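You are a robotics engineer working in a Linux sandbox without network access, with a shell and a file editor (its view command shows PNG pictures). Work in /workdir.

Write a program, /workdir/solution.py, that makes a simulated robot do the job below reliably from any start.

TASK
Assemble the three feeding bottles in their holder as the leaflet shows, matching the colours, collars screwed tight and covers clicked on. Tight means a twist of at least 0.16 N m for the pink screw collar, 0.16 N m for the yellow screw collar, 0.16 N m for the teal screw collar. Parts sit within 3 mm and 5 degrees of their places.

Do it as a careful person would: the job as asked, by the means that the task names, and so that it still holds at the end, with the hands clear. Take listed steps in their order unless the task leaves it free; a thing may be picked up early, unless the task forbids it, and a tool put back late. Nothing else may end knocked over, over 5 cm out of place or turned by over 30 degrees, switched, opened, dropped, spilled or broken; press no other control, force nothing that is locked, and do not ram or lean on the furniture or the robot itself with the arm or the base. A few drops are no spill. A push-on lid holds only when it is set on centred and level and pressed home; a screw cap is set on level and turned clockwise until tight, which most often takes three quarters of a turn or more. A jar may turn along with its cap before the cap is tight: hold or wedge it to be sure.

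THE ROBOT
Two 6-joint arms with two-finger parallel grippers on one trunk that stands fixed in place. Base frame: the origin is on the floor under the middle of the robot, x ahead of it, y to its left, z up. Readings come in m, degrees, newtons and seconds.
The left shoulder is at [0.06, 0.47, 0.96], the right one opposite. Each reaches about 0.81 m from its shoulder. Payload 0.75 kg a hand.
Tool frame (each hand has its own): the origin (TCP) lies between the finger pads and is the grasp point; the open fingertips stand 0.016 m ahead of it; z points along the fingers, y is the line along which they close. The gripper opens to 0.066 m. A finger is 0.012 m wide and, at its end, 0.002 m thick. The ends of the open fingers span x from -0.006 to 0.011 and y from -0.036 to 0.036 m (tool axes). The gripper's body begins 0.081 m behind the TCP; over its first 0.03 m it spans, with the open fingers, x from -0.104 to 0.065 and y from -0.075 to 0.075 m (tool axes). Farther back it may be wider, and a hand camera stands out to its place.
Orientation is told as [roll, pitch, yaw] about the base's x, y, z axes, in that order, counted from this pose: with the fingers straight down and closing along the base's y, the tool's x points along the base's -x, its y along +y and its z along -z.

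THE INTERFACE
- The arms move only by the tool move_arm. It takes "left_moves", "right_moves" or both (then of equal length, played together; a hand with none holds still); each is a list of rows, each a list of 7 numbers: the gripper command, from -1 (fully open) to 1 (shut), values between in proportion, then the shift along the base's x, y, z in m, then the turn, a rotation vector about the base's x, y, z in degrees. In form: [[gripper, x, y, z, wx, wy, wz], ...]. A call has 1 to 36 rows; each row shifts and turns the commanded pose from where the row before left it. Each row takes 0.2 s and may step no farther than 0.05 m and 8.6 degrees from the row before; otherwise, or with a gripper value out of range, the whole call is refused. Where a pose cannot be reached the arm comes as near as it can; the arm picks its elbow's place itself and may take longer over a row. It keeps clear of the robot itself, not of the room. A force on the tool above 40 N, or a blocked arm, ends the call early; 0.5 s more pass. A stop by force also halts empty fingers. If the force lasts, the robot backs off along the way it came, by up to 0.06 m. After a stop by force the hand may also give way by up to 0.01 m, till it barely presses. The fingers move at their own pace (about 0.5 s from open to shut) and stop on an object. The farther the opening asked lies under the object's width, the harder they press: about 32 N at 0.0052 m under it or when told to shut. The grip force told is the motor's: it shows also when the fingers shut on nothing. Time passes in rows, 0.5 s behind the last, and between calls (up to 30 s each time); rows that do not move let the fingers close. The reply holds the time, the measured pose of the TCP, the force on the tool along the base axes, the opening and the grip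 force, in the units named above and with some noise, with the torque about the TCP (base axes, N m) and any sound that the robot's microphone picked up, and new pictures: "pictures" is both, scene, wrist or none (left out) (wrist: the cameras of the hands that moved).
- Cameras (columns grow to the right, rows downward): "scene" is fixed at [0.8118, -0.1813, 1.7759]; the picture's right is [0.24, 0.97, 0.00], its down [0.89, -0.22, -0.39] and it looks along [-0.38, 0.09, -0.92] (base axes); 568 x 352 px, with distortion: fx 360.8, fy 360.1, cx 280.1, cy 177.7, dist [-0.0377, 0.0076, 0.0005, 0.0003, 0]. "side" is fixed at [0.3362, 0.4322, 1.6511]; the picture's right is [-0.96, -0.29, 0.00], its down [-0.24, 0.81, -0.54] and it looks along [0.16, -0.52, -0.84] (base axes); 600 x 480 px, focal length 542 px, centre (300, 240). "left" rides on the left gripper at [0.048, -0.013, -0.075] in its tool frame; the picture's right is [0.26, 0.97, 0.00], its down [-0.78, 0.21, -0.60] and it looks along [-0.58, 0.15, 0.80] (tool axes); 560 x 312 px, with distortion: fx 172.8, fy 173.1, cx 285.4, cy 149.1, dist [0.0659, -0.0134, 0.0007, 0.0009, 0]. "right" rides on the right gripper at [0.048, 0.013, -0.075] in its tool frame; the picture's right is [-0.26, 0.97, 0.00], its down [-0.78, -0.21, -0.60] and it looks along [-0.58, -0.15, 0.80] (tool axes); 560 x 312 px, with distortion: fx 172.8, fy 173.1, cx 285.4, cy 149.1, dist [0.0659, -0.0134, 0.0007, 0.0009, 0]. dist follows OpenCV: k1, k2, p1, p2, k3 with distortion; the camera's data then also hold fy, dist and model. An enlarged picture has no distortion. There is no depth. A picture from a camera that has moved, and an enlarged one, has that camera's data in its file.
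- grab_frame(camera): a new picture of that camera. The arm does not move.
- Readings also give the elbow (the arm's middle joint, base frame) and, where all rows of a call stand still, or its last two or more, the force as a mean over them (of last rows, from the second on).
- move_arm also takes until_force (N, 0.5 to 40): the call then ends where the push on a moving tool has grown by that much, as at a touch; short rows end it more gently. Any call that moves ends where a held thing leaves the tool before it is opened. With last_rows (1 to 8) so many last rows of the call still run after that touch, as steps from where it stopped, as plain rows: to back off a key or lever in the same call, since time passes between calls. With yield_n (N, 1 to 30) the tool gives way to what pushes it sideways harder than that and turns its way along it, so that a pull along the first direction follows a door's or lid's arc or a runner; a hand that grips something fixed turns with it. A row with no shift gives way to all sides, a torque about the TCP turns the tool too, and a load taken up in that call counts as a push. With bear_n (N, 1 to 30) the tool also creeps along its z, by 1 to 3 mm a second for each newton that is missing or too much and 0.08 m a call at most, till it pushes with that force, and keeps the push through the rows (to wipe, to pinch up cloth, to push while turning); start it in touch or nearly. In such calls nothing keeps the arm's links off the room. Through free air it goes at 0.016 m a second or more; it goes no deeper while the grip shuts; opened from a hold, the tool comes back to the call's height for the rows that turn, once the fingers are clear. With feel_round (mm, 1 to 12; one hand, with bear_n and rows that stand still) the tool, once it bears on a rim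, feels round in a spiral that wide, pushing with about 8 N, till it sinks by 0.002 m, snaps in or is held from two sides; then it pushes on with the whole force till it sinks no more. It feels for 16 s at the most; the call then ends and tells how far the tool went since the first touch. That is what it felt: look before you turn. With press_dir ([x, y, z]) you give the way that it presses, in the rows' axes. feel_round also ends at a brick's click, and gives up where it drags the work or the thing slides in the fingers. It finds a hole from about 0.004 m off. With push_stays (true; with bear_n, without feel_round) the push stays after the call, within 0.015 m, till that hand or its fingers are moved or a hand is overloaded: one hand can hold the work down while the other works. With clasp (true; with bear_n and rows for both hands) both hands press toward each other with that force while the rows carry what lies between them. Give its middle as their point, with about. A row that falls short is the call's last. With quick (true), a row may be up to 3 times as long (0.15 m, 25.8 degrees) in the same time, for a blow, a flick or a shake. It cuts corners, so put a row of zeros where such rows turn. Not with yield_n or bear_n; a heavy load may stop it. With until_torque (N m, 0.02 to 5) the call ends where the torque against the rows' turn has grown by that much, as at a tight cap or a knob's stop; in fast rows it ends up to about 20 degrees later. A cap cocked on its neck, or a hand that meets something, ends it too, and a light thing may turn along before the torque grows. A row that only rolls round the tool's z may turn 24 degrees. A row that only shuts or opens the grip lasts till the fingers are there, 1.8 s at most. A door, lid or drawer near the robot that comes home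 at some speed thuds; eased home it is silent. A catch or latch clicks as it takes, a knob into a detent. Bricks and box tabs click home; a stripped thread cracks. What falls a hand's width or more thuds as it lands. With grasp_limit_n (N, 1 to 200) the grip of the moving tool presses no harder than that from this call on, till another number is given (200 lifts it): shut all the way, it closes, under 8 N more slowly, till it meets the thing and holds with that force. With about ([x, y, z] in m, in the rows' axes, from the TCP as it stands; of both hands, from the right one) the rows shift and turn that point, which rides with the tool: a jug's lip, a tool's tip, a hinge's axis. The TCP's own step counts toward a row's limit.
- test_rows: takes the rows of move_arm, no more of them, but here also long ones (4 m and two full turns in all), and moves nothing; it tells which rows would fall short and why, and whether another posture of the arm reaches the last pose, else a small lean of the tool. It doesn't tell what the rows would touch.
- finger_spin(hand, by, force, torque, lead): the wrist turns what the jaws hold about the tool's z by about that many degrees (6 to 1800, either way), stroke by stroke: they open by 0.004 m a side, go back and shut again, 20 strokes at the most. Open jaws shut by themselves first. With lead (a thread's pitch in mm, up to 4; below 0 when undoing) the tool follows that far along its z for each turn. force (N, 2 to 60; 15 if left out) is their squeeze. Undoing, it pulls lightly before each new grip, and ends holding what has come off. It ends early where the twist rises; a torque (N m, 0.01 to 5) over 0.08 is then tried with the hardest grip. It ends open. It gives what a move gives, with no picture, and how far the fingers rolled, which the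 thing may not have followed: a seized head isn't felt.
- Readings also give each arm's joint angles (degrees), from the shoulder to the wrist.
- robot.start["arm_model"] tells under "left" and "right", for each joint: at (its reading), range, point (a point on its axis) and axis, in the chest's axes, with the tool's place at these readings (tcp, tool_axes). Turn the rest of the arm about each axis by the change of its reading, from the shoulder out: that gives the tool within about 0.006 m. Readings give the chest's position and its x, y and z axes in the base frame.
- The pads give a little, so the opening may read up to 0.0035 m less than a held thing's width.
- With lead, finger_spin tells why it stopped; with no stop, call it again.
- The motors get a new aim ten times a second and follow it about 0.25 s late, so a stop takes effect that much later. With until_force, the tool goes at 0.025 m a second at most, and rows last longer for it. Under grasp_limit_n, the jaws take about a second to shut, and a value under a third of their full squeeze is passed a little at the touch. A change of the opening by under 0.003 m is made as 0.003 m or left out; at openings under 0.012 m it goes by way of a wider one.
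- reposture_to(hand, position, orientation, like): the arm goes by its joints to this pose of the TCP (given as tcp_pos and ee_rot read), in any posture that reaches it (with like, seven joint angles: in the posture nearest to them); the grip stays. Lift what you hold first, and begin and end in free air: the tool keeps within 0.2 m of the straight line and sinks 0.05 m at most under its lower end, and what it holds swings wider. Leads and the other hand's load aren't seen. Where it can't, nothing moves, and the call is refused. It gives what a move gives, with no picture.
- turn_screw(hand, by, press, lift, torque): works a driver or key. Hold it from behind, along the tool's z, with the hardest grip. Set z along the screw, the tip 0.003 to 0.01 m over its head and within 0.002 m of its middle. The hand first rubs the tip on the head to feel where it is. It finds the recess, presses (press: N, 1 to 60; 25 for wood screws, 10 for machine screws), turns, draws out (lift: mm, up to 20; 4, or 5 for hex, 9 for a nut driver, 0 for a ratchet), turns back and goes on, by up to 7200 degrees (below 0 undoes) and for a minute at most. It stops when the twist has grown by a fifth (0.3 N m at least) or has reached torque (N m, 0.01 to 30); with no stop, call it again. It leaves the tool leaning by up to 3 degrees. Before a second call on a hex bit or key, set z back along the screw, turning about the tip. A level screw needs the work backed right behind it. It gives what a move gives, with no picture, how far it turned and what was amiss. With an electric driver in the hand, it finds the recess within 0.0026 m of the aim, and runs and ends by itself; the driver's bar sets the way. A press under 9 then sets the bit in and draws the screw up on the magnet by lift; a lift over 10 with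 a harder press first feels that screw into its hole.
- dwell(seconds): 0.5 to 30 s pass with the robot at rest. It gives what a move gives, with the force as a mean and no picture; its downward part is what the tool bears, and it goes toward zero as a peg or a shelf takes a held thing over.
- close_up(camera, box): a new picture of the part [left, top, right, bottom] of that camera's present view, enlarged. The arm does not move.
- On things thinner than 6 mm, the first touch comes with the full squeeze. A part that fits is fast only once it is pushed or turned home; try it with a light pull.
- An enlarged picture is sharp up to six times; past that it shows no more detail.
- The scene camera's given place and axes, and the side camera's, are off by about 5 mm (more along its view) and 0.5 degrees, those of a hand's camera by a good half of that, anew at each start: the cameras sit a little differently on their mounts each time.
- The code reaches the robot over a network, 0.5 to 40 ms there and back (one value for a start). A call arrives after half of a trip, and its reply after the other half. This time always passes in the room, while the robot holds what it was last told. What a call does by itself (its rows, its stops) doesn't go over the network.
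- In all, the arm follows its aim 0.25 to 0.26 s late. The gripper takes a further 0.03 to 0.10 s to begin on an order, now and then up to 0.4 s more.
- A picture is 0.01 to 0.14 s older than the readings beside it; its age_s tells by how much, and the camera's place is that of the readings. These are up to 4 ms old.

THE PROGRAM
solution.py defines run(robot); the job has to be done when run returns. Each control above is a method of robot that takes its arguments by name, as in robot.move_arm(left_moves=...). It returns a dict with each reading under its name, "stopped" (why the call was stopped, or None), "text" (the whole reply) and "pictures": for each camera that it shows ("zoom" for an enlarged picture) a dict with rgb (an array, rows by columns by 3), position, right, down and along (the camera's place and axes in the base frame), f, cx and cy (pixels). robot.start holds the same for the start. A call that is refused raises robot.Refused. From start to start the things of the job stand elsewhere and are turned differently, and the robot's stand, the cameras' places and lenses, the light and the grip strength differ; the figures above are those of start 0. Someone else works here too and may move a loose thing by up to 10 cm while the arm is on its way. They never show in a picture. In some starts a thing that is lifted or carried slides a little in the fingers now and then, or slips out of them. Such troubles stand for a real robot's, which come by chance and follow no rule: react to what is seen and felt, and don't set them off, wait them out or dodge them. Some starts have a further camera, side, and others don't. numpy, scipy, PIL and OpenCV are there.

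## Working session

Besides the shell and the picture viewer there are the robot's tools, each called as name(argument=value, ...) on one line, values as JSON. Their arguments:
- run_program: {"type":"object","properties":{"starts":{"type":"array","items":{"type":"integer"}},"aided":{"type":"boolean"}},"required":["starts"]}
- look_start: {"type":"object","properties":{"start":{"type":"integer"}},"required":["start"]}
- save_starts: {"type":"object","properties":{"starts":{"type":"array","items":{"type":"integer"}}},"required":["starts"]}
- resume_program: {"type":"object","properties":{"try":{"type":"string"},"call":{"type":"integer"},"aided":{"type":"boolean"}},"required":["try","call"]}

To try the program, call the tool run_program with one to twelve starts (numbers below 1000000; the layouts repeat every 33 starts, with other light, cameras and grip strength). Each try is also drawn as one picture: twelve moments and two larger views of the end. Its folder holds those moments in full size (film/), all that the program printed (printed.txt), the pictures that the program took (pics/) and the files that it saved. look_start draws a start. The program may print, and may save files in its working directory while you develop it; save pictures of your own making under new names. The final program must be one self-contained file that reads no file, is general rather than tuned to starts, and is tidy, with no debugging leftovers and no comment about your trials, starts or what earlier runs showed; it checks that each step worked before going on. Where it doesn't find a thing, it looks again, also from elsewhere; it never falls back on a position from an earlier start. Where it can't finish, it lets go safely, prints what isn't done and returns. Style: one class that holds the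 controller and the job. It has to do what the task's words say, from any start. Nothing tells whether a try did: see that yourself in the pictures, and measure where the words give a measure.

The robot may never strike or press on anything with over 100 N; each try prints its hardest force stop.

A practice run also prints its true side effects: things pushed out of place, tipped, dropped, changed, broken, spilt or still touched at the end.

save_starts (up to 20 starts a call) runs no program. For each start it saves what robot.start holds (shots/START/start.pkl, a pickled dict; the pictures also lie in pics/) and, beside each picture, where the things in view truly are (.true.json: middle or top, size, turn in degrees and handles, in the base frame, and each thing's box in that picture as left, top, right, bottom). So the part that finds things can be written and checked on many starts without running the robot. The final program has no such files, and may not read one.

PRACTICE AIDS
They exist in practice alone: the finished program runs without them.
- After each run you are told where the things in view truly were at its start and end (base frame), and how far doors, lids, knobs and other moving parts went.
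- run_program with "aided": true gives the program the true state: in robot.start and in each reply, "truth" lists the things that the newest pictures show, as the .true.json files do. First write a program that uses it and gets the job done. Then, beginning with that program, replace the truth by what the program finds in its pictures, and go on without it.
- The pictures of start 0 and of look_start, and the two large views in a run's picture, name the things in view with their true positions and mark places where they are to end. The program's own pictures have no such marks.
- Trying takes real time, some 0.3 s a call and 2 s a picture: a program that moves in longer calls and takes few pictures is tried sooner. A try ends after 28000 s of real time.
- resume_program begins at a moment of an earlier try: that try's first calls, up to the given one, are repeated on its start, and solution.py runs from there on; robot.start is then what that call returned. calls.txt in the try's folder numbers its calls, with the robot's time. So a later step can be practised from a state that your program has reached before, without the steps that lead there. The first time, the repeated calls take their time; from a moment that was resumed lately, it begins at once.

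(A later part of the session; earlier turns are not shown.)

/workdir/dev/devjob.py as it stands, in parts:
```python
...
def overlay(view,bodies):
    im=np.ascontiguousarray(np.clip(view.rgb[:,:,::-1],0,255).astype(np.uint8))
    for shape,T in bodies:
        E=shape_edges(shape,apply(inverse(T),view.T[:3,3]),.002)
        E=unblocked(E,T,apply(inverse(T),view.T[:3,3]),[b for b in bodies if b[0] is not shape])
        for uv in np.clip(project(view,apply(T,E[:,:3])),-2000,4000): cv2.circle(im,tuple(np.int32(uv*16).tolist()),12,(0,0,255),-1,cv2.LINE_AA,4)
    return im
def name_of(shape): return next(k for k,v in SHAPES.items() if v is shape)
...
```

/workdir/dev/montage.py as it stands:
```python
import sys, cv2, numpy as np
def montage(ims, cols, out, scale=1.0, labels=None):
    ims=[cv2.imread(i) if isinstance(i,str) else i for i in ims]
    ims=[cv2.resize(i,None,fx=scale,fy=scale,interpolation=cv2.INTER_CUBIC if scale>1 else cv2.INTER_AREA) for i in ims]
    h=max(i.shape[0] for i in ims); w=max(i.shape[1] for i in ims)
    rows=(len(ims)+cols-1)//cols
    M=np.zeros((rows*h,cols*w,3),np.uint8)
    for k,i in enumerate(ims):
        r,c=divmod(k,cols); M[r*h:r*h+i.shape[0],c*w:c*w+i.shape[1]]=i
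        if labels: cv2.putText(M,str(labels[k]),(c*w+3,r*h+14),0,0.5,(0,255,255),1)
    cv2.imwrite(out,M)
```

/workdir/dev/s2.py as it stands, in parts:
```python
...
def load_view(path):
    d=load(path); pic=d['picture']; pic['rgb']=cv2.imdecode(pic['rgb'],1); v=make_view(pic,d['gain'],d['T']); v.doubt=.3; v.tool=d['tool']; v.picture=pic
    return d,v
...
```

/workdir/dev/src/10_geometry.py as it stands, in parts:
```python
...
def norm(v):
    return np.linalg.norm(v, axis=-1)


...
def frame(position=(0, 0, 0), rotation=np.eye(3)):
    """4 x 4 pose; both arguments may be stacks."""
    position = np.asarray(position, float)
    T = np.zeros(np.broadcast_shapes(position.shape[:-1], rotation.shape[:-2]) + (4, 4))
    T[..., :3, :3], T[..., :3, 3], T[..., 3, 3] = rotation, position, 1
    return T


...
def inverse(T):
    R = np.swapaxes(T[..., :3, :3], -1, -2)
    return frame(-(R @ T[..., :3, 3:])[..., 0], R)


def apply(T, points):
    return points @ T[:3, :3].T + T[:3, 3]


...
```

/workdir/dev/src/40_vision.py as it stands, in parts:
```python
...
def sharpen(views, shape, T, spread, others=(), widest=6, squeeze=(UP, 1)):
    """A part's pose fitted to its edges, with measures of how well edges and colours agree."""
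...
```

run_program(starts=[137,139,140,141,142,143,144,145,146,147])

```text
start 137: the program ran to its end; ended at 391 s after 289 calls; force stops 0; side effects: feed bottle1 is still touched; feed vent2 is still touched; picture: runs/026_start137/film.png
truly, at the start (base frame, m): pink feeding bottle middle [0.593, 0.338, 0.765], turned 160.0 degrees; blue vent tube middle [0.329, 0.065, 0.764], turned -69.0 degrees; silicone teat middle [0.344, -0.223, 0.773], turned 60.0 degrees; yellow feeding bottle middle [0.356, 0.159, 0.805], turned -9.0 degrees; blue vent tube middle [0.463, 0.245, 0.757], turned -141.0 degrees; silicone teat middle [0.338, -0.137, 0.773], turned -72.0 degrees; teal feeding bottle middle [0.321, 0.331, 0.765], turned -2.0 degrees; blue vent tube middle [0.483, 0.08, 0.764], turned 51.0 degrees; silicone teat middle [0.302, -0.298, 0.773], turned -47.0 degrees; pink screw collar middle [0.464, -0.461, 0.759], turned -54.0 degrees; pink teat cover middle [0.545, -0.34, 0.776], turned -90.0 degrees; yellow screw collar middle [0.364, -0.418, 0.763], turned -8.0 degrees; yellow teat cover middle [0.706, -0.488, 0.762], turned 67.0 degrees; teal screw collar middle [0.43, -0.342, 0.763], turned 17.0 degrees; teal teat cover middle [0.485, -0.258, 0.776], turned -83.0 degrees; bottle work board middle [0.435, -0.095, 0.767], turned -90.0 degrees
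truly, at the end (base frame, m): pink feeding bottle middle [0.473, -0.002, 1.012], turned 76.0 degrees; blue vent tube middle [0.46, -0.175, 0.834], turned -151.0 degrees; silicone teat middle [0.344, -0.223, 0.773], turned 60.0 degrees; yellow feeding bottle middle [0.46, -0.095, 0.814], turned -99.0 degrees; blue vent tube middle [0.473, -0.002, 1.033], turned 66.0 degrees; silicone teat middle [0.338, -0.137, 0.773], turned -72.0 degrees; teal feeding bottle middle [0.46, -0.175, 0.814], turned -99.0 degrees; blue vent tube middle [0.46, -0.094, 0.834], turned -121.0 degrees; silicone teat middle [0.302, -0.298, 0.773], turned -47.0 degrees; pink screw collar middle [0.464, -0.461, 0.759], turned -54.0 degrees; pink teat cover middle [0.545, -0.34, 0.776], turned -90.0 degrees; yellow screw collar middle [0.364, -0.418, 0.763], turned -8.0 degrees; yellow teat cover middle [0.706, -0.488, 0.762], turned 67.0 degrees; teal screw collar middle [0.43, -0.342, 0.763], turned 17.0 degrees; teal teat cover middle [0.485, -0.258, 0.776], turned -83.0 degrees; bottle holder middle [0.46, -0.095, 0.768], turned -90.0 degrees
truly, parts that move: boot dryer key slides from 0 (shut) to 4 (open) mm: -0 at the start, -0 to -0 on the way, -0 at the end
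Trying again: the tube of the pink bottle does not sit well
Trying again: a pose is out of reach
Trying again: there is no room to set down a tube
Trying again: there is no room to set down a tube
Trying again: there is no room to set down a tube
Trying again: there is no room to set down a tube
Trying again: there is no room to set down a tube
Trying again: there is no room to set down a tube
Trying again: there is no room to set down a tube
Trying again: there is no room to set down a tube
Trying again: there is no room to set down a tube
Trying again: there is no room to set down a tube
Trying again: there is no room to set down a tube
Giving up: the tubes do not get into their places
While drawing back: there is no room to set down a tube
While drawing back: there is no room to set down a tube
While drawing back: there is no room to set down a tube
Not done: the step 'tube' of the pink bottle.
Not done: the step 'teat' of the pink bottle.
Not done: the step 'teat' of the yellow bottle.
Not done: the step 'teat' of the teal bottle.
Not done: the step 'collar' of the pink bottle.
Not done: the step 'collar' of the yellow bottle.
Not done: the step 'collar' of the teal bottle.
Not done: the step 'cover' of the pink bottle.
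Not done: the step 'cover' of the yellow bottle.
Not done: the step 'cover' of the teal bottle.

start 139: the program ran to its end; ended at 1494 s after 1528 calls; force stops 0; side effects: none; picture: runs/026_start139/film.png
truly, at the start (base frame, m): pink feeding bottle middle [0.508, 0.29, 0.805], turned -23.0 degrees; blue vent tube middle [0.61, 0.226, 0.764], turned 123.0 degrees; silicone teat middle [0.494, -0.206, 0.773], turned -81.0 degrees; yellow feeding bottle middle [0.451, 0.175, 0.805], turned 46.0 degrees; blue vent tube middle [0.453, 0.055, 0.764], turned -157.0 degrees; silicone teat middle [0.635, -0.214, 0.773], turned -90.0 degrees; teal feeding bottle middle [0.598, 0.297, 0.805], turned 176.0 degrees; blue vent tube middle [0.719, 0.272, 0.764], turned -146.0 degrees; silicone teat middle [0.678, -0.351, 0.773], turned -157.0 degrees; pink screw collar middle [0.462, -0.37, 0.763], turned 84.0 degrees; pink teat cover middle [0.722, -0.26, 0.776], turned 34.0 degrees; yellow screw collar middle [0.476, -0.023, 0.763], turned 130.0 degrees; yellow teat cover middle [0.445, -0.291, 0.776], turned 159.0 degrees; teal screw collar middle [0.461, -0.12, 0.763], turned 116.0 degrees; teal teat cover middle [0.614, -0.286, 0.776], turned -93.0 degrees; bottle work board middle [0.585, -0.045, 0.767], turned -90.0 degrees
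truly, at the end (base frame, m): pink feeding bottle middle [0.609, 0.035, 0.814], turned -120.0 degrees; blue vent tube middle [0.611, -0.124, 0.834], turned 96.0 degrees; silicone teat middle [0.672, -0.017, 0.882], turned -49.0 degrees; yellow feeding bottle middle [0.63, -0.036, 0.82], turned -47.0 degrees; blue vent tube middle [0.642, -0.03, 0.836], turned 1.0 degrees; silicone teat middle [0.611, -0.124, 0.891], turned -149.0 degrees; teal feeding bottle middle [0.61, -0.124, 0.814], turned 79.0 degrees; blue vent tube middle [0.61, 0.035, 0.834], turned 15.0 degrees; silicone teat middle [0.61, 0.035, 0.891], turned 128.0 degrees; pink screw collar middle [0.609, 0.035, 0.868], turned -24.0 degrees; pink teat cover middle [0.722, -0.26, 0.776], turned 34.0 degrees; yellow screw collar middle [0.662, -0.021, 0.868], turned 78.0 degrees; yellow teat cover middle [0.445, -0.291, 0.776], turned 159.0 degrees; teal screw collar middle [0.461, -0.12, 0.763], turned 117.0 degrees; teal teat cover middle [0.614, -0.286, 0.776], turned -93.0 degrees
Trying again: a pose is out of reach
Trying again: the fingers do not meet the collar
Trying again: the fingers do not meet the collar
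Trying again: the fingers do not meet the collar
Trying again: the fingers do not meet the collar
Trying again: the fingers do not meet the collar
Trying again: the fingers do not meet the collar
Trying again: the fingers do not meet the collar
Trying again: the fingers do not meet the collar
Trying again: the fingers do not meet the collar
Trying again: the fingers do not meet the collar
Trying again: the fingers do not meet the collar
Trying again: the fingers do not meet the collar
Giving up: the collars do not get into their places
Not done: the step 'collar' of the yellow bottle.
Not done: the step 'collar' of the teal bottle.
Not done: the step 'cover' of the pink bottle.
Not done: the step 'cover' of the yellow bottle.
Not done: the step 'cover' of the teal bottle.

start 140: the program ran to its end; ended at 1053 s after 843 calls; force stops 0; side effects: none; picture: runs/026_start140/film.png
truly, at the start (base frame, m): pink feeding bottle middle [0.49, 0.123, 0.805], turned -72.0 degrees; blue vent tube middle [0.374, 0.247, 0.764], turned -96.0 degrees; silicone teat middle [0.337, -0.267, 0.773], turned -149.0 degrees; yellow feeding bottle middle [0.362, 0.152, 0.805], turned -144.0 degrees; blue vent tube middle [0.515, 0.234, 0.764], turned -99.0 degrees; silicone teat middle [0.424, -0.2, 0.773], turned -150.0 degrees; teal feeding bottle middle [0.386, -0.021, 0.805], turned -16.0 degrees; blue vent tube middle [0.654, 0.254, 0.783], turned 33.0 degrees; silicone teat middle [0.627, -0.394, 0.773], turned -126.0 degrees; pink screw collar middle [0.51, -0.367, 0.763], turned -90.0 degrees; pink teat cover middle [0.595, -0.29, 0.776], turned -90.0 degrees; yellow screw collar middle [0.599, -0.208, 0.763], turned -140.0 degrees; yellow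 teat cover middle [0.425, -0.275, 0.776], turned 134.0 degrees; teal screw collar middle [0.531, -0.297, 0.763], turned 100.0 degrees; teal teat cover middle [0.349, -0.35, 0.776], turned 99.0 degrees; bottle work board middle [0.485, -0.045, 0.767], turned -90.0 degrees
truly, at the end (base frame, m): pink feeding bottle middle [0.51, 0.035, 0.814], turned -145.0 degrees; blue vent tube middle [0.509, 0.035, 0.834], turned 77.0 degrees; silicone teat middle [0.509, -0.125, 0.891], turned 129.0 degrees; yellow feeding bottle middle [0.509, -0.045, 0.814], turned 79.0 degrees; blue vent tube middle [0.51, -0.046, 0.834], turned -32.0 degrees; silicone teat middle [0.51, -0.045, 0.891], turned 115.0 degrees; teal feeding bottle middle [0.509, -0.125, 0.814], turned -76.0 degrees; blue vent tube middle [0.509, -0.125, 0.834], turned -98.0 degrees; silicone teat middle [0.509, 0.035, 0.891], turned -86.0 degrees; pink screw collar middle [0.51, 0.035, 0.868], turned -180.0 degrees; pink teat cover middle [0.51, 0.035, 0.897], turned -119.0 degrees; yellow screw collar middle [0.509, -0.045, 0.868], turned 121.0 degrees; yellow teat cover middle [0.509, -0.045, 0.897], turned 82.0 degrees; teal screw collar middle [0.509, -0.125, 0.868], turned 45.0 degrees; teal teat cover middle [0.509, -0.125, 0.897], turned -178.0 degrees
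All three bottles are assembled.

start 141: the program ran to its end; ended at 1282 s after 1019 calls; force stops 0; side effects: none; picture: runs/026_start141/film.png
truly, at the start (base frame, m): pink feeding bottle middle [0.397, 0.047, 0.805], turned 116.0 degrees; blue vent tube middle [0.623, 0.228, 0.764], turned 128.0 degrees; silicone teat middle [0.442, -0.254, 0.773], turned 103.0 degrees; yellow feeding bottle middle [0.398, 0.143, 0.805], turned -100.0 degrees; blue vent tube middle [0.516, 0.105, 0.764], turned 37.0 degrees; silicone teat middle [0.687, -0.367, 0.773], turned 164.0 degrees; teal feeding bottle middle [0.446, 0.339, 0.765], turned 178.0 degrees; blue vent tube middle [0.547, 0.247, 0.759], turned -23.0 degrees; silicone teat middle [0.409, -0.191, 0.773], turned -47.0 degrees; pink screw collar middle [0.481, -0.436, 0.763], turned 171.0 degrees; pink teat cover middle [0.68, -0.273, 0.776], turned 108.0 degrees; yellow screw collar middle [0.403, -0.11, 0.763], turned 162.0 degrees; yellow teat cover middle [0.744, -0.567, 0.763], turned 32.0 degrees; teal screw collar middle [0.561, -0.306, 0.763], turned 151.0 degrees; teal teat cover middle [0.395, -0.389, 0.776], turned 76.0 degrees; bottle holder middle [0.56, -0.095, 0.768], turned -90.0 degrees
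truly, at the end (base frame, m): pink feeding bottle middle [0.559, -0.015, 0.814], turned 61.0 degrees; blue vent tube middle [0.559, -0.015, 0.834], turned 105.0 degrees; silicone teat middle [0.558, -0.175, 0.891], turned 101.0 degrees; yellow feeding bottle middle [0.559, -0.096, 0.814], turned -143.0 degrees; blue vent tube middle [0.559, -0.175, 0.834], turned 129.0 degrees; silicone teat middle [0.559, -0.015, 0.891], turned -98.0 degrees; teal feeding bottle middle [0.558, -0.175, 0.814], turned -28.0 degrees; blue vent tube middle [0.559, -0.095, 0.834], turned 14.0 degrees; silicone teat middle [0.559, -0.095, 0.891], turned -147.0 degrees; pink screw collar middle [0.559, -0.015, 0.868], turned 109.0 degrees; pink teat cover middle [0.559, -0.015, 0.897], turned 152.0 degrees; yellow screw collar middle [0.559, -0.096, 0.868], turned 67.0 degrees; yellow teat cover middle [0.559, -0.096, 0.897], turned -86.0 degrees; teal screw collar middle [0.558, -0.175, 0.868], turned -175.0 degrees; teal teat cover middle [0.558, -0.175, 0.897], turned 157.0 degrees
Trying again: a teat is not where it was seen
Trying again: the cover does not go onto the pink bottle's place
All three bottles are assembled.

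start 142: the program ran to its end; ended at 1045 s after 798 calls; force stops 0; side effects: none; picture: runs/026_start142/film.png
truly, at the start (base frame, m): pink feeding bottle middle [0.429, 0.264, 0.805], turned -93.0 degrees; blue vent tube middle [0.367, 0.258, 0.764], turned 180.0 degrees; silicone teat middle [0.294, -0.066, 0.773], turned 56.0 degrees; yellow feeding bottle middle [0.321, 0.198, 0.805], turned -19.0 degrees; blue vent tube middle [0.32, 0.13, 0.764], turned 97.0 degrees; silicone teat middle [0.38, -0.415, 0.767], turned -34.0 degrees; teal feeding bottle middle [0.669, 0.361, 0.765], turned 91.0 degrees; blue vent tube middle [0.314, 0.011, 0.764], turned 179.0 degrees; silicone teat middle [0.296, -0.261, 0.773], turned -47.0 degrees; pink screw collar middle [0.396, -0.327, 0.763], turned -67.0 degrees; pink teat cover middle [0.615, -0.356, 0.77], turned 6.0 degrees; yellow screw collar middle [0.459, -0.405, 0.76], turned 166.0 degrees; yellow teat cover middle [0.457, -0.207, 0.776], turned -86.0 degrees; teal screw collar middle [0.31, -0.333, 0.763], turned 159.0 degrees; teal teat cover middle [0.572, -0.22, 0.776], turned -38.0 degrees; bottle holder middle [0.46, -0.045, 0.768], turned -90.0 degrees
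truly, at the end (base frame, m): pink feeding bottle middle [0.459, 0.035, 0.814], turned -172.0 degrees; blue vent tube middle [0.46, -0.045, 0.834], turned 33.0 degrees; silicone teat middle [0.459, 0.035, 0.891], turned 71.0 degrees; yellow feeding bottle middle [0.46, -0.045, 0.814], turned -104.0 degrees; blue vent tube middle [0.459, -0.124, 0.834], turned 10.0 degrees; silicone teat middle [0.46, -0.045, 0.891], turned 59.0 degrees; teal feeding bottle middle [0.459, -0.125, 0.814], turned 57.0 degrees; blue vent tube middle [0.459, 0.035, 0.834], turned 56.0 degrees; silicone teat middle [0.459, -0.124, 0.891], turned 171.0 degrees; pink screw collar middle [0.459, 0.035, 0.868], turned 9.0 degrees; pink teat cover middle [0.459, 0.035, 0.897], turned 20.0 degrees; yellow screw collar middle [0.46, -0.045, 0.868], turned -84.0 degrees; yellow teat cover middle [0.46, -0.045, 0.897], turned -145.0 degrees; teal screw collar middle [0.459, -0.125, 0.868], turned -154.0 degrees; teal teat cover middle [0.459, -0.125, 0.897], turned -23.0 degrees
All three bottles are assembled.

start 143: the program ran to its end; ended at 1189 s after 957 calls; force stops 1, the hardest at 40 N; side effects: none; picture: runs/026_start143/film.png
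truly, at the start (base frame, m): pink feeding bottle middle [0.519, 0.234, 0.805], turned 28.0 degrees; blue vent tube middle [0.361, 0.34, 0.757], turned 153.0 degrees; silicone teat middle [0.337, -0.215, 0.773], turned 26.0 degrees; yellow feeding bottle middle [0.448, 0.338, 0.805], turned -152.0 degrees; blue vent tube middle [0.326, 0.226, 0.758], turned 118.0 degrees; silicone teat middle [0.602, -0.328, 0.773], turned 174.0 degrees; teal feeding bottle middle [0.594, 0.341, 0.805], turned -106.0 degrees; blue vent tube middle [0.521, 0.364, 0.783], turned -148.0 degrees; silicone teat middle [0.432, -0.177, 0.773], turned -128.0 degrees; pink screw collar middle [0.632, -0.16, 0.763], turned -85.0 degrees; pink teat cover middle [0.524, -0.162, 0.776], turned -176.0 degrees; yellow screw collar middle [0.376, -0.086, 0.763], turned 157.0 degrees; yellow teat cover middle [0.53, -0.285, 0.776], turned -38.0 degrees; teal screw collar middle [0.363, -0.286, 0.763], turned 43.0 degrees; teal teat cover middle [0.612, -0.239, 0.776], turned 25.0 degrees; bottle holder middle [0.51, 0.005, 0.768], turned -90.0 degrees
truly, at the end (base frame, m): pink feeding bottle middle [0.508, 0.086, 0.814], turned 31.0 degrees; blue vent tube middle [0.508, 0.086, 0.834], turned -32.0 degrees; silicone teat middle [0.51, -0.074, 0.891], turned -35.0 degrees; yellow feeding bottle middle [0.509, 0.006, 0.814], turned -143.0 degrees; blue vent tube middle [0.51, -0.074, 0.834], turned 34.0 degrees; silicone teat middle [0.508, 0.087, 0.891], turned -86.0 degrees; teal feeding bottle middle [0.509, -0.074, 0.814], turned -123.0 degrees; blue vent tube middle [0.509, 0.005, 0.834], turned -143.0 degrees; silicone teat middle [0.509, 0.005, 0.891], turned -56.0 degrees; pink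 screw collar middle [0.508, 0.086, 0.868], turned -39.0 degrees; pink teat cover middle [0.508, 0.086, 0.897], turned -146.0 degrees; yellow screw collar middle [0.509, 0.006, 0.868], turned 130.0 degrees; yellow teat cover middle [0.509, 0.006, 0.897], turned -91.0 degrees; teal screw collar middle [0.509, -0.074, 0.868], turned 21.0 degrees; teal teat cover middle [0.509, -0.074, 0.897], turned 39.0 degrees
Trying again: a pose is out of reach
Trying again: stopped in row 15 (right hand): the force on the tool passed its limit at 40 N (the readings are from after the stop); the commanded pose is now the measured one
All three bottles are assembled.

start 144: the program ran to its end; ended at 1143 s after 914 calls; force stops 0; side effects: none; picture: runs/026_start144/film.png
truly, at the start (base frame, m): pink feeding bottle middle [0.499, 0.202, 0.805], turned 79.0 degrees; blue vent tube middle [0.64, 0.27, 0.757], turned -46.0 degrees; silicone teat middle [0.35, -0.007, 0.773], turned 22.0 degrees; yellow feeding bottle middle [0.472, 0.301, 0.805], turned 86.0 degrees; blue vent tube middle [0.342, 0.072, 0.757], turned -92.0 degrees; silicone teat middle [0.338, -0.293, 0.773], turned 103.0 degrees; teal feeding bottle middle [0.388, 0.191, 0.805], turned 171.0 degrees; blue vent tube middle [0.363, 0.296, 0.764], turned 78.0 degrees; silicone teat middle [0.439, -0.437, 0.751], turned 31.0 degrees; pink screw collar middle [0.565, -0.386, 0.763], turned -106.0 degrees; pink teat cover middle [0.445, -0.288, 0.776], turned -8.0 degrees; yellow screw collar middle [0.513, -0.263, 0.763], turned 82.0 degrees; yellow teat cover middle [0.612, -0.226, 0.776], turned 43.0 degrees; teal screw collar middle [0.349, -0.232, 0.763], turned -85.0 degrees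; teal teat cover middle [0.353, -0.107, 0.776], turned 100.0 degrees; bottle holder middle [0.51, -0.045, 0.768], turned -90.0 degrees
truly, at the end (base frame, m): pink feeding bottle middle [0.509, 0.034, 0.814], turned -6.0 degrees; blue vent tube middle [0.508, 0.035, 0.834], turned 107.0 degrees; silicone teat middle [0.508, 0.034, 0.891], turned -50.0 degrees; yellow feeding bottle middle [0.509, -0.046, 0.814], turned 58.0 degrees; blue vent tube middle [0.508, -0.045, 0.834], turned 59.0 degrees; silicone teat middle [0.508, -0.045, 0.891], turned 22.0 degrees; teal feeding bottle middle [0.509, -0.126, 0.814], turned 164.0 degrees; blue vent tube middle [0.509, -0.126, 0.834], turned 52.0 degrees; silicone teat middle [0.509, -0.126, 0.891], turned 122.0 degrees; pink screw collar middle [0.509, 0.034, 0.868], turned 131.0 degrees; pink teat cover middle [0.509, 0.034, 0.897], turned -30.0 degrees; yellow screw collar middle [0.509, -0.046, 0.868], turned -27.0 degrees; yellow teat cover middle [0.509, -0.046, 0.897], turned 20.0 degrees; teal screw collar middle [0.509, -0.126, 0.868], turned -174.0 degrees; teal teat cover middle [0.509, -0.126, 0.897], turned 63.0 degrees
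Trying again: a bottle is not where it was seen
All three bottles are assembled.

start 145: the program ran to its end; ended at 1179 s after 965 calls; force stops 0; side effects: none; picture: runs/026_start145/film.png
truly, at the start (base frame, m): pink feeding bottle middle [0.439, 0.209, 0.805], turned 169.0 degrees; blue vent tube middle [0.388, 0.082, 0.757], turned 98.0 degrees; silicone teat middle [0.399, -0.089, 0.773], turned -136.0 degrees; yellow feeding bottle middle [0.595, 0.303, 0.805], turned -5.0 degrees; blue vent tube middle [0.406, 0.045, 0.764], turned -33.0 degrees; silicone teat middle [0.617, -0.449, 0.751], turned -170.0 degrees; teal feeding bottle middle [0.424, 0.388, 0.765], turned 180.0 degrees; blue vent tube middle [0.571, 0.183, 0.764], turned -169.0 degrees; silicone teat middle [0.417, -0.44, 0.751], turned -68.0 degrees; pink screw collar middle [0.544, -0.362, 0.763], turned 24.0 degrees; pink teat cover middle [0.625, -0.299, 0.776], turned -145.0 degrees; yellow screw collar middle [0.434, -0.183, 0.763], turned 56.0 degrees; yellow teat cover middle [0.544, -0.244, 0.776], turned 160.0 degrees; teal screw collar middle [0.399, -0.261, 0.763], turned -16.0 degrees; teal teat cover middle [0.697, -0.394, 0.77], turned -161.0 degrees; bottle holder middle [0.56, -0.045, 0.768], turned -90.0 degrees
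truly, at the end (base frame, m): pink feeding bottle middle [0.559, 0.034, 0.814], turned 63.0 degrees; blue vent tube middle [0.558, -0.125, 0.834], turned -141.0 degrees; silicone teat middle [0.56, 0.035, 0.891], turned 140.0 degrees; yellow feeding bottle middle [0.559, -0.046, 0.814], turned -92.0 degrees; blue vent tube middle [0.56, 0.035, 0.834], turned 21.0 degrees; silicone teat middle [0.558, -0.126, 0.891], turned -119.0 degrees; teal feeding bottle middle [0.558, -0.126, 0.814], turned 55.0 degrees; blue vent tube middle [0.559, -0.046, 0.834], turned 61.0 degrees; silicone teat middle [0.559, -0.046, 0.891], turned 123.0 degrees; pink screw collar middle [0.559, 0.034, 0.868], turned -104.0 degrees; pink teat cover middle [0.559, 0.034, 0.897], turned 170.0 degrees; yellow screw collar middle [0.559, -0.046, 0.868], turned 72.0 degrees; yellow teat cover middle [0.559, -0.046, 0.897], turned -147.0 degrees; teal screw collar middle [0.558, -0.126, 0.868], turned 24.0 degrees; teal teat cover middle [0.558, -0.126, 0.897], turned -148.0 degrees
All three bottles are assembled.

start 146: the program ran to its end; ended at 1085 s after 870 calls; force stops 0; side effects: none; picture: runs/026_start146/film.png
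truly, at the start (base frame, m): pink feeding bottle middle [0.566, 0.37, 0.765], turned 3.0 degrees; blue vent tube middle [0.371, 0.214, 0.764], turned -56.0 degrees; silicone teat middle [0.363, 0.071, 0.773], turned 65.0 degrees; yellow feeding bottle middle [0.641, 0.23, 0.805], turned 44.0 degrees; blue vent tube middle [0.363, 0.318, 0.783], turned 75.0 degrees; silicone teat middle [0.404, -0.29, 0.773], turned -3.0 degrees; teal feeding bottle middle [0.48, 0.271, 0.805], turned -71.0 degrees; blue vent tube middle [0.498, 0.129, 0.764], turned 54.0 degrees; silicone teat middle [0.345, -0.302, 0.773], turned -62.0 degrees; pink screw collar middle [0.377, -0.405, 0.76], turned -6.0 degrees; pink teat cover middle [0.385, -0.227, 0.776], turned 167.0 degrees; yellow screw collar middle [0.488, -0.362, 0.763], turned 156.0 degrees; yellow teat cover middle [0.573, -0.307, 0.776], turned -36.0 degrees; teal screw collar middle [0.623, -0.19, 0.763], turned 0.0 degrees; teal teat cover middle [0.391, -0.098, 0.776], turned 104.0 degrees; bottle holder middle [0.51, -0.045, 0.768], turned -90.0 degrees
truly, at the end (base frame, m): pink feeding bottle middle [0.509, 0.035, 0.814], turned -103.0 degrees; blue vent tube middle [0.509, -0.124, 0.834], turned -3.0 degrees; silicone teat middle [0.51, 0.035, 0.891], turned 81.0 degrees; yellow feeding bottle middle [0.51, -0.045, 0.814], turned -53.0 degrees; blue vent tube middle [0.51, -0.046, 0.834], turned -53.0 degrees; silicone teat middle [0.51, -0.045, 0.891], turned -84.0 degrees; teal feeding bottle middle [0.509, -0.125, 0.814], turned 152.0 degrees; blue vent tube middle [0.51, 0.035, 0.834], turned 31.0 degrees; silicone teat middle [0.509, -0.124, 0.891], turned 168.0 degrees; pink screw collar middle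 [0.509, 0.035, 0.868], turned 76.0 degrees; pink teat cover middle [0.509, 0.035, 0.897], turned -110.0 degrees; yellow screw collar middle [0.51, -0.045, 0.868], turned -145.0 degrees; yellow teat cover middle [0.51, -0.045, 0.897], turned 15.0 degrees; teal screw collar middle [0.509, -0.125, 0.868], turned -38.0 degrees; teal teat cover middle [0.509, -0.125, 0.897], turned 120.0 degrees
All three bottles are assembled.

start 147: the program ran to its end; ended at 1113 s after 885 calls; force stops 0; side effects: none; picture: runs/026_start147/film.png
truly, at the start (base frame, m): pink feeding bottle middle [0.376, 0.241, 0.805], turned -14.0 degrees; blue vent tube middle [0.389, 0.128, 0.764], turned 8.0 degrees; silicone teat middle [0.375, -0.185, 0.773], turned -150.0 degrees; yellow feeding bottle middle [0.631, 0.185, 0.805], turned -169.0 degrees; blue vent tube middle [0.521, 0.246, 0.764], turned 1.0 degrees; silicone teat middle [0.385, -0.062, 0.773], turned -135.0 degrees; teal feeding bottle middle [0.38, 0.042, 0.805], turned 118.0 degrees; blue vent tube middle [0.595, 0.366, 0.783], turned -81.0 degrees; silicone teat middle [0.362, -0.251, 0.773], turned 89.0 degrees; pink screw collar middle [0.502, -0.258, 0.763], turned -167.0 degrees; pink teat cover middle [0.633, -0.247, 0.776], turned -93.0 degrees; yellow screw collar middle [0.661, -0.326, 0.759], turned 76.0 degrees; yellow teat cover middle [0.582, -0.323, 0.776], turned 20.0 degrees; teal screw collar middle [0.429, -0.286, 0.763], turned -90.0 degrees; teal teat cover middle [0.595, -0.163, 0.776], turned -90.0 degrees; bottle work board middle [0.485, 0.005, 0.767], turned -90.0 degrees
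truly, at the end (base frame, m): pink feeding bottle middle [0.51, 0.084, 0.814], turned 14.0 degrees; blue vent tube middle [0.51, 0.005, 0.834], turned -3.0 degrees; silicone teat middle [0.51, 0.004, 0.891], turned -123.0 degrees; yellow feeding bottle middle [0.51, 0.004, 0.814], turned 108.0 degrees; blue vent tube middle [0.51, 0.084, 0.834], turned -27.0 degrees; silicone teat middle [0.51, 0.083, 0.891], turned -120.0 degrees; teal feeding bottle middle [0.508, -0.076, 0.814], turned 82.0 degrees; blue vent tube middle [0.508, -0.076, 0.834], turned -99.0 degrees; silicone teat middle [0.508, -0.076, 0.891], turned 103.0 degrees; pink screw collar middle [0.51, 0.084, 0.868], turned -103.0 degrees; pink teat cover middle [0.51, 0.084, 0.897], turned -72.0 degrees; yellow screw collar middle [0.51, 0.004, 0.868], turned 36.0 degrees; yellow teat cover middle [0.51, 0.004, 0.897], turned 12.0 degrees; teal screw collar middle [0.508, -0.076, 0.868], turned -35.0 degrees; teal teat cover middle [0.508, -0.076, 0.897], turned -90.0 degrees
Trying again: the tube of the pink bottle does not sit well
All three bottles are assembled.
```

```bash
cd /workdir; cd runs; grep -n "MISHAP" 026_*/log.txt | cut -c1-260 | awk -F: '{c[$1]++; if(c[$1]<=3) print}'
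```

```text
026_start137/log.txt:127: 201   308  MISHAP the tube of the pink bottle does not sit well @ advance:2005 seat:1861
026_start137/log.txt:141: 233   342  MISHAP a pose is out of reach @ advance:2005 seat:1830 move_line:1115 move_through:1121
026_start137/log.txt:144: 237   347  MISHAP there is no room to set down a tube @ free_hands:2015 set_aside:1800
026_start139/log.txt:202: 329   439  MISHAP a pose is out of reach @ advance:2005 seat:1840 move_line:1115 move_through:1121
026_start139/log.txt:366: 696   859  MISHAP the fingers do not meet the collar @ advance:1993 screw:1922 stroke:1874
026_start139/log.txt:373: 727   886  MISHAP the fingers do not meet the collar @ advance:1993 screw:1922 stroke:1874
026_start141/log.txt:149: 262   379  MISHAP a teat is not where it was seen @ advance:2003 pick:1742 locate:1633
026_start141/log.txt:444: 876  1123  MISHAP the cover does not go onto the pink bottle's place @ advance:2005 seat:1850
026_start143/log.txt:151: 234   309  MISHAP a pose is out of reach @ advance:2005 seat:1840 move_line:1115 move_through:1121
026_start143/log.txt:336: 585   718  MISHAP stopped in row 15 (right hand): the force on the tool passed its limit at 40 N (the readings are from after the stop); the commanded pose is now the m @ advance:1993 screw:1920 move_through:1123 follow:1096
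026_start144/log.txt:59:  98   157  MISHAP a bottle is not where it was seen @ advance:2003 pick:1753 locate:1633
026_start147/log.txt:132: 196   270  MISHAP the tube of the pink bottle does not sit well @ advance:2005 seat:1861
```

```bash
cd /workdir/runs; n=$(grep -n MISHAP 026_start137/log.txt | head -1 | cut -d: -f1); sed -n "$((n-16)),$((n+22))p" 026_start137/log.txt | cut -c1-200
```

```text
 182   283  plan left 1.887 True 36.200 45.000
 184   286  locate tube d [-0.2  0.6 -1.4  0.5  0.4 -0.1] 0.58 0.91 at [  8.6 365.    8.2] tilt 87.7
 186   287  locate tube d [ 0.1 -0.4  0.2 -0.4 -0.3  0.1] 0.63 0.89 at [  8.7 364.7   8.4] tilt 88.2
 188   290  gripped 35.200 12.200 [-0.4 -0.6 -1.7]
 191   292  inspect tube d [-0.6 -1.2 -0.4  0.1  0.1 -0.2] 1.00 0.99 in hand [1.2 0.7 8.3] axis [-0.708 -0.003 -0.706]
 191   292  seat cost 2 [45.1 45.1]
 193   300  inspect tube d [ 0.5 -0.2 -0.1  0.1  0.2  0. ] 1.00 0.97 in hand [0.9 0.7 8.8] axis [-0.711 -0.003 -0.703]
 193   300  stack pink d [ 0.3 -0.4  0.6 -0.  -0.   0. ] 30.00 0.45 at [25.3 79.6  9.6] tilt 0.0
 195   302  inspect tube d [-0.1  0.  -0.   0.   0.2  0. ] 1.00 0.90 in hand [1.  0.7 8.8] axis [-0.713 -0.003 -0.701]
 195   302  stack pink d [ 0.4 -0.3  0.7 -0.  -0.  -0. ] 80.00 0.44 at [25.6 79.3  9.7] tilt 0.0
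 196   303  lined [ 0.1  1.5 -1.3 -0.3 -0.3 -0.2]
 198   305  inspect tube d [-0.1  0.  -0.   0.1 -0.   0. ] 1.00 0.88 in hand [1.  0.7 8.7] axis [-0.713 -0.005 -0.701]
 198   305  stack pink d [-1.7 -0.1  0.9 -0.1 -0.  -0. ] 94.00 0.46 at [24.  79.1  9.9] tilt 0.1
 198   305  down [ 1.9 -0.7 12.9] [-1.9, 3.3, 1.8]
 201   308  stack pink d [ 0.1 -0.3  0.3  0.   0.   0. ] 41.00 0.49 at [24.  78.9  9.3] tilt 0.0
 201   308  seated tube d [-0.5 -1.1  3.8  0.7 -0.2  0. ] 0.56 0.61 at [23.8 78.7 42.9] tilt 0.7
 201   308  MISHAP the tube of the pink bottle does not sit well @ advance:2005 seat:1861
 201   308  ===== tube 1 real 609 cpu 45
 205   316  track 0.578 [ 0.5  2.3  0.  -0.  -0.   0.1]
 218   316  surveyed 9 of 10 pcol:t19/q0.67 pcov:t1/q0.61 tcov:t1/q0.55 ycol:t1/q0.57 ycov:t95/q0.42 tcol:t1/q0.46 tea:t1/q0.38 tea:t1/q0.37 tea:t0/q0.32
 220   328  stack pink d [ 0.9  0.3 -0.9 -0.1 -0.2  0. ] 116.00 0.55 at [26.2 80.2  8.1] tilt 0.2
 220   328  seated tube d [-0.1 -0.7  3.5 -1.7 -0.8 -0. ] 0.57 0.59 at [26.9 77.4 41.5] tilt 1.9
 220   328  plan right 0.014 True 36.200 30.000
 222   331  locate tube d [-0.2 -0.4 -0.2  0.6  0.5 -0. ] 0.67 0.52 at [ 25.7  79.3 117.2] tilt 1.2
 224   332  locate tube d [ 0.4 -0.2  0.1  0.1 -0.4  0. ] 0.45 0.55 at [ 26.1  79.1 117.3] tilt 1.3
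 228   337  gripped 36.400 12.400 [-0.926  0.324 -0.584]
 231   340  inspect tube d [-1.1 -0.1  5.5 -1.1  1.2 -0. ] 1.00 0.69 in hand [-2.7 -0.3  3.5] axis [-0.519  0.004 -0.855]
 231   340  seat cost 2 [31.2 31.2]
 233   342  inspect tube d [-10.9 -11.2   0.9  27.  -27.1   0.2] 1.00 0.73 in hand [11.2 -0.5 -5.6] axis [ 0.122  0.004 -0.992]
 233   342  stack pink d [-0.3  0.  -0.4 -0.  -0.  -0. ] 28.00 0.27 at [24.7 80.   8.6] tilt 0.0
 233   342  MISHAP a pose is out of reach @ advance:2005 seat:1830 move_line:1115 move_through:1121
 233   342  ===== tube 1 real 682 cpu 55
 236   345  inspect tube d [ 0.1 -0.2 -0.2 -0.9 -0.6 -0.8] 1.00 0.75 in hand [11.3 -0.7 -5.5] axis [ 0.119  0.028 -0.992]
 237   347  MISHAP there is no room to set down a tube @ free_hands:2015 set_aside:1800
 237   347  ===== tube 1 real 695 cpu 56
 240   349  inspect tube d [-0.2  1.8 -6.2 -0.2  2.8  1.3] 1.00 0.65 in hand [13.5  0.8  0.4] axis [ 0.083 -0.011 -0.997]
 241   351  MISHAP there is no room to set down a tube @ free_hands:2015 set_aside:1800
 241   351  ===== tube 1 real 705 cpu 57
 244   353  inspect tube d [-0.2  0.2  0.1 -0.4  0.5  0.1] 1.00 0.56 in hand [13.5  1.   0.4] axis [ 0.071 -0.013 -0.997]
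```

```bash
cd /workdir/dev; python -c "
from montage import *
R='../runs/026_start137/v/'
fs=[R+'0201_seated_tube.jpg',R+'0220_seated_tube.jpg',R+'0231_inspect_tube.jpg',R+'0233_inspect_tube.jpg','../runs/026_start147/v/0196_seated_tube.jpg','../runs/026_start144/v/0098_locate_bottle.jpg']
montage(fs,3,'v/m.png',.85,[f[-34:] for f in fs])"; cd ../runs; sed -n '126,137p' 026_start147/log.txt | cut -c1-160; sed -n '55,60p' 026_start144/log.txt | cut -c1-160; grep -h "seated tube" 02[36]_*/log.txt | awk '{print $(NF-7),$(NF-6)}' | sed 's/.*\]//' | head -0; grep -h "seated tube" 02[36]_*/log.txt | sed 's/.*d \[\(.*\)\] \(\S* \S*\) at.*/\2/' | sort -k2 | tr '\n' ';'
```

```text
 191   266  lined [-1.7  0.5 -2.8 -0.3  0.5  0.3]
 193   268  inspect tube d [0.  0.2 0.  0.5 0.1 0. ] 1.00 0.92 in hand [ 0.8 -1.  12.9] axis [-0.985  0.014 -0.174]
 193   268  stack pink d [ 0.   0.1 -0.6 -0.  -0.  -0. ] 64.00 0.56 at [25.6 80.1  8.4] tilt 0.0
 193   268  down [-0.8  0.3 13.1] [-6.7, 2.7, 3.0]
 196   270  stack pink d [-0.6  0.1  0.2 -0.  -0.  -0. ] 33.00 0.72 at [25.1 80.2  9.2] tilt 0.0
 196   270  seated tube d [ 0.3 -0.1  0.2 -1.2 -2.7 -0. ] 0.36 0.65 at [28.8 78.6 39.3] tilt 2.9
 196   270  MISHAP the tube of the pink bottle does not sit well @ advance:2005 seat:1861
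 196   270  ===== tube 1 real 544 cpu 45
 202   281  track 0.559 [-0.162 -0.034 -0.     0.     0.     0.145]
 215   281  surveyed 9 of 10 tcov:t1/q0.87 pcov:t1/q0.85 ycov:t0/q0.83 ycol:t19/q0.86 pcol:t0/q0.76 tcol:t0/q0.73 tea:t0/q0.56 tea:t0/q0.55 tea:t0/q0.49
 217   295  stack pink d [-1.1  1.4 -0.8 -0.  -0.1 -0. ] 184.00 0.88 at [24.  81.4  8.2] tilt 0.1
 217   295  seated tube d [-0.8  0.5  1.1 -0.   0.3  0. ] 0.45 0.97 at [22.7 82.  39.2] tilt 0.3
  94   152  ===== bottle 1 real 314 cpu 31
  94   152  plan left 0.117 True 50.000 25.000
  96   155  locate bottle d [ 0.   0.6  1.6 -0.3  0.2 -0. ] 0.26 0.82 at [ 13.6 248.2  55.1] tilt 0.3
  98   157  locate bottle d [ 0.2 -0.4 -0.5  0.7  0.5  0. ] 0.22 0.37 at [ 13.8 247.8  54.6] tilt 0.6
  98   157  MISHAP a bottle is not where it was seen @ advance:2003 pick:1753 locate:1633
  98   157  ===== bottle 1 real 322 cpu 32
0.57 0.59;0.56 0.61;0.36 0.65;0.30 0.76;0.29 0.83;0.41 0.84;0.47 0.84;0.39 0.92;0.51 0.93;0.34 0.94;0.33 0.95;0.34 0.95;0.54 0.95;0.24 0.96;0.39 0.96;0.49 0.96;0.49 0.96;0.50 0.96;0.52 0.96;0.29 0.97;0.32 0.97;0.36 0.97;0.42 0.97;0.43 0.97;0.45 0.97;0.48 0.97;0.60 0.97;0.29 0.98;0.32 0.98;0.34 0.98;0.34 0.98;0.36 0.98;0.39 0.98;0.40 0.98;0.41 0.98;0.42 0.98;0.42 0.98;0.42 0.98;0.43 0.98;0.44 0.98;0.46 0.98;0.47 0.98;0.47 0.98;0.48 0.98;0.51 0.98;0.19 0.99;0.34 0.99;0.35 0.99;0.37 0.99;0.40 0.99;0.43 0.99;0.43 0.99;0.44 0.99;0.46 0.99;0.47 0.99;0.38 1.00;0.40 1.00;
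```

View /workdir/dev/v/m.png

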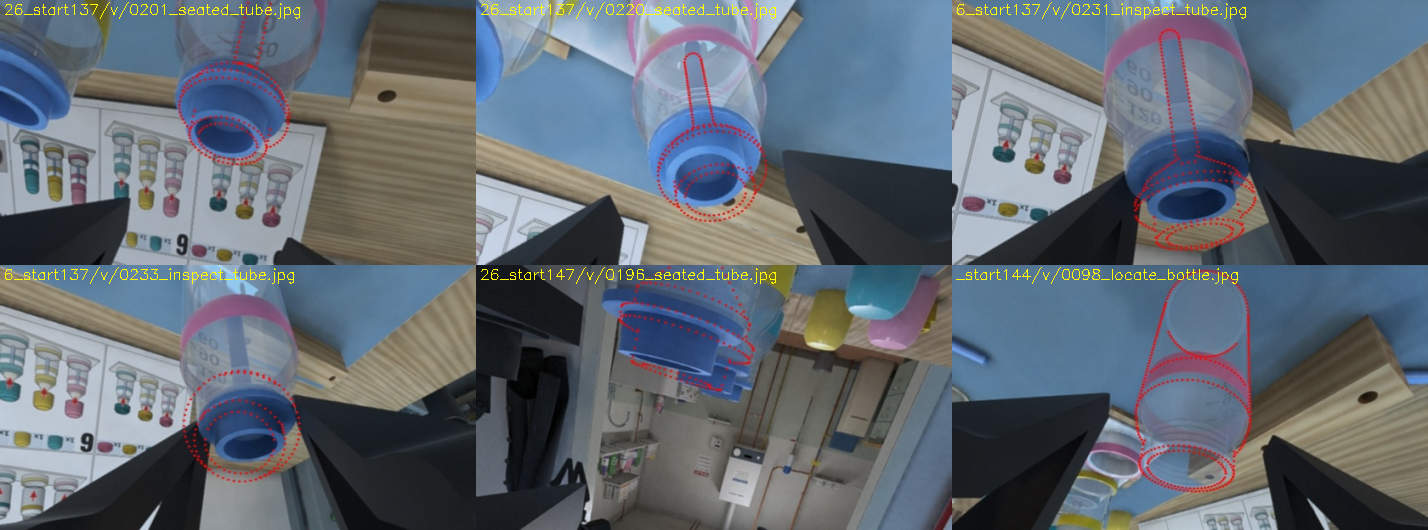

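```bash
cd /workdir/dev; cat > x1.py <<'EOF'
from s2 import *
from montage import montage
ims=[]
for f in ('026_start137/v/0201_seated_tube','026_start137/v/0220_seated_tube'):
    d,v=load_view('../runs/'+f+'.pkl'); sh=d['bodies'][0][0]; place=d['prior']; others=[b for b in d['all'] if norm(b[1][:3,3]-place[:3,3])<.18]
    print([ (name_of(s),(apply(inverse(d['board']),T[:3,3])*1e3).round()) for s,T in others])
    fs=[]
    for h in (0,4,8,-4,-8,-12):
        fd=sharpen([v],sh,place@frame(UP*h*MM),[.003]*3+[.1]*3,others,4); fs.append(fd); print(h,'%.2f %.2f'%(fd.support,fd.share),(apply(inverse(place)@fd.T,sh.anchor)-sh.anchor)*1e3,np.degrees(np.arccos(fd.T[2,2])).round(1))
    ims+=[v.picture['rgb'][:,:,::-1].copy(),overlay(v,[(sh,place),(SHAPES['bottle','pink'],place@frame(-UP*.0298))])]
montage(ims,2,'v/m.png',1.25)
EOF
python x1.py
```

```text
[(('ring', 'pink'), array([25., 80.,  9.])), (('ring', 'yellow'), array([25.,  0.,  9.])), (('ring', 'teal'), array([ 25., -80.,   9.])), (('teat', None), array([-97., -42.,   2.])), (('bottle', 'pink'), array([25., 80.,  9.])), (('bottle', 'yellow'), array([25.,  0.,  9.])), (('tube', None), array([25.,  0., 39.])), (('bottle', 'teal'), array([ 25., -80.,   9.])), (('tube', None), array([ 25., -80.,  39.]))]
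0 0.58 0.45 [-0.185 -1.514  0.727] 1.4
4 0.61 0.56 [-0.545 -1.055  3.755] 0.7
8 0.53 0.53 [-0.385  0.878  7.494] 0.5
-4 0.41 0.26 [-0.063  0.287 -4.135] 1.3
-8 0.47 0.13 [-0.031 -0.299 -8.22 ] 0.8
-12 0.44 -0.00 [  0.149   0.157 -11.758] 0.4
[(('ring', 'pink'), array([25., 80.,  9.])), (('ring', 'yellow'), array([25.,  0.,  9.])), (('ring', 'teal'), array([ 25., -80.,   9.])), (('teat', None), array([-97., -42.,   2.])), (('bottle', 'pink'), array([25., 80.,  9.])), (('bottle', 'yellow'), array([25.,  0.,  9.])), (('tube', None), array([25.,  0., 39.])), (('bottle', 'teal'), array([ 25., -80.,   9.])), (('tube', None), array([ 25., -80.,  39.]))]
0 0.56 0.48 [-0.12  -0.569 -0.649] 2.4
4 0.59 0.57 [-0.12  -0.678  3.549] 1.9
8 0.55 0.43 [ 0.322 -0.294  8.287] 1.8
-4 0.61 0.44 [ 0.408 -0.459 -5.202] 2.3
-8 0.58 0.45 [ 0.201 -0.404 -6.671] 2.6
-12 0.59 0.38 [  1.435  -0.681 -11.522] 1.2
```

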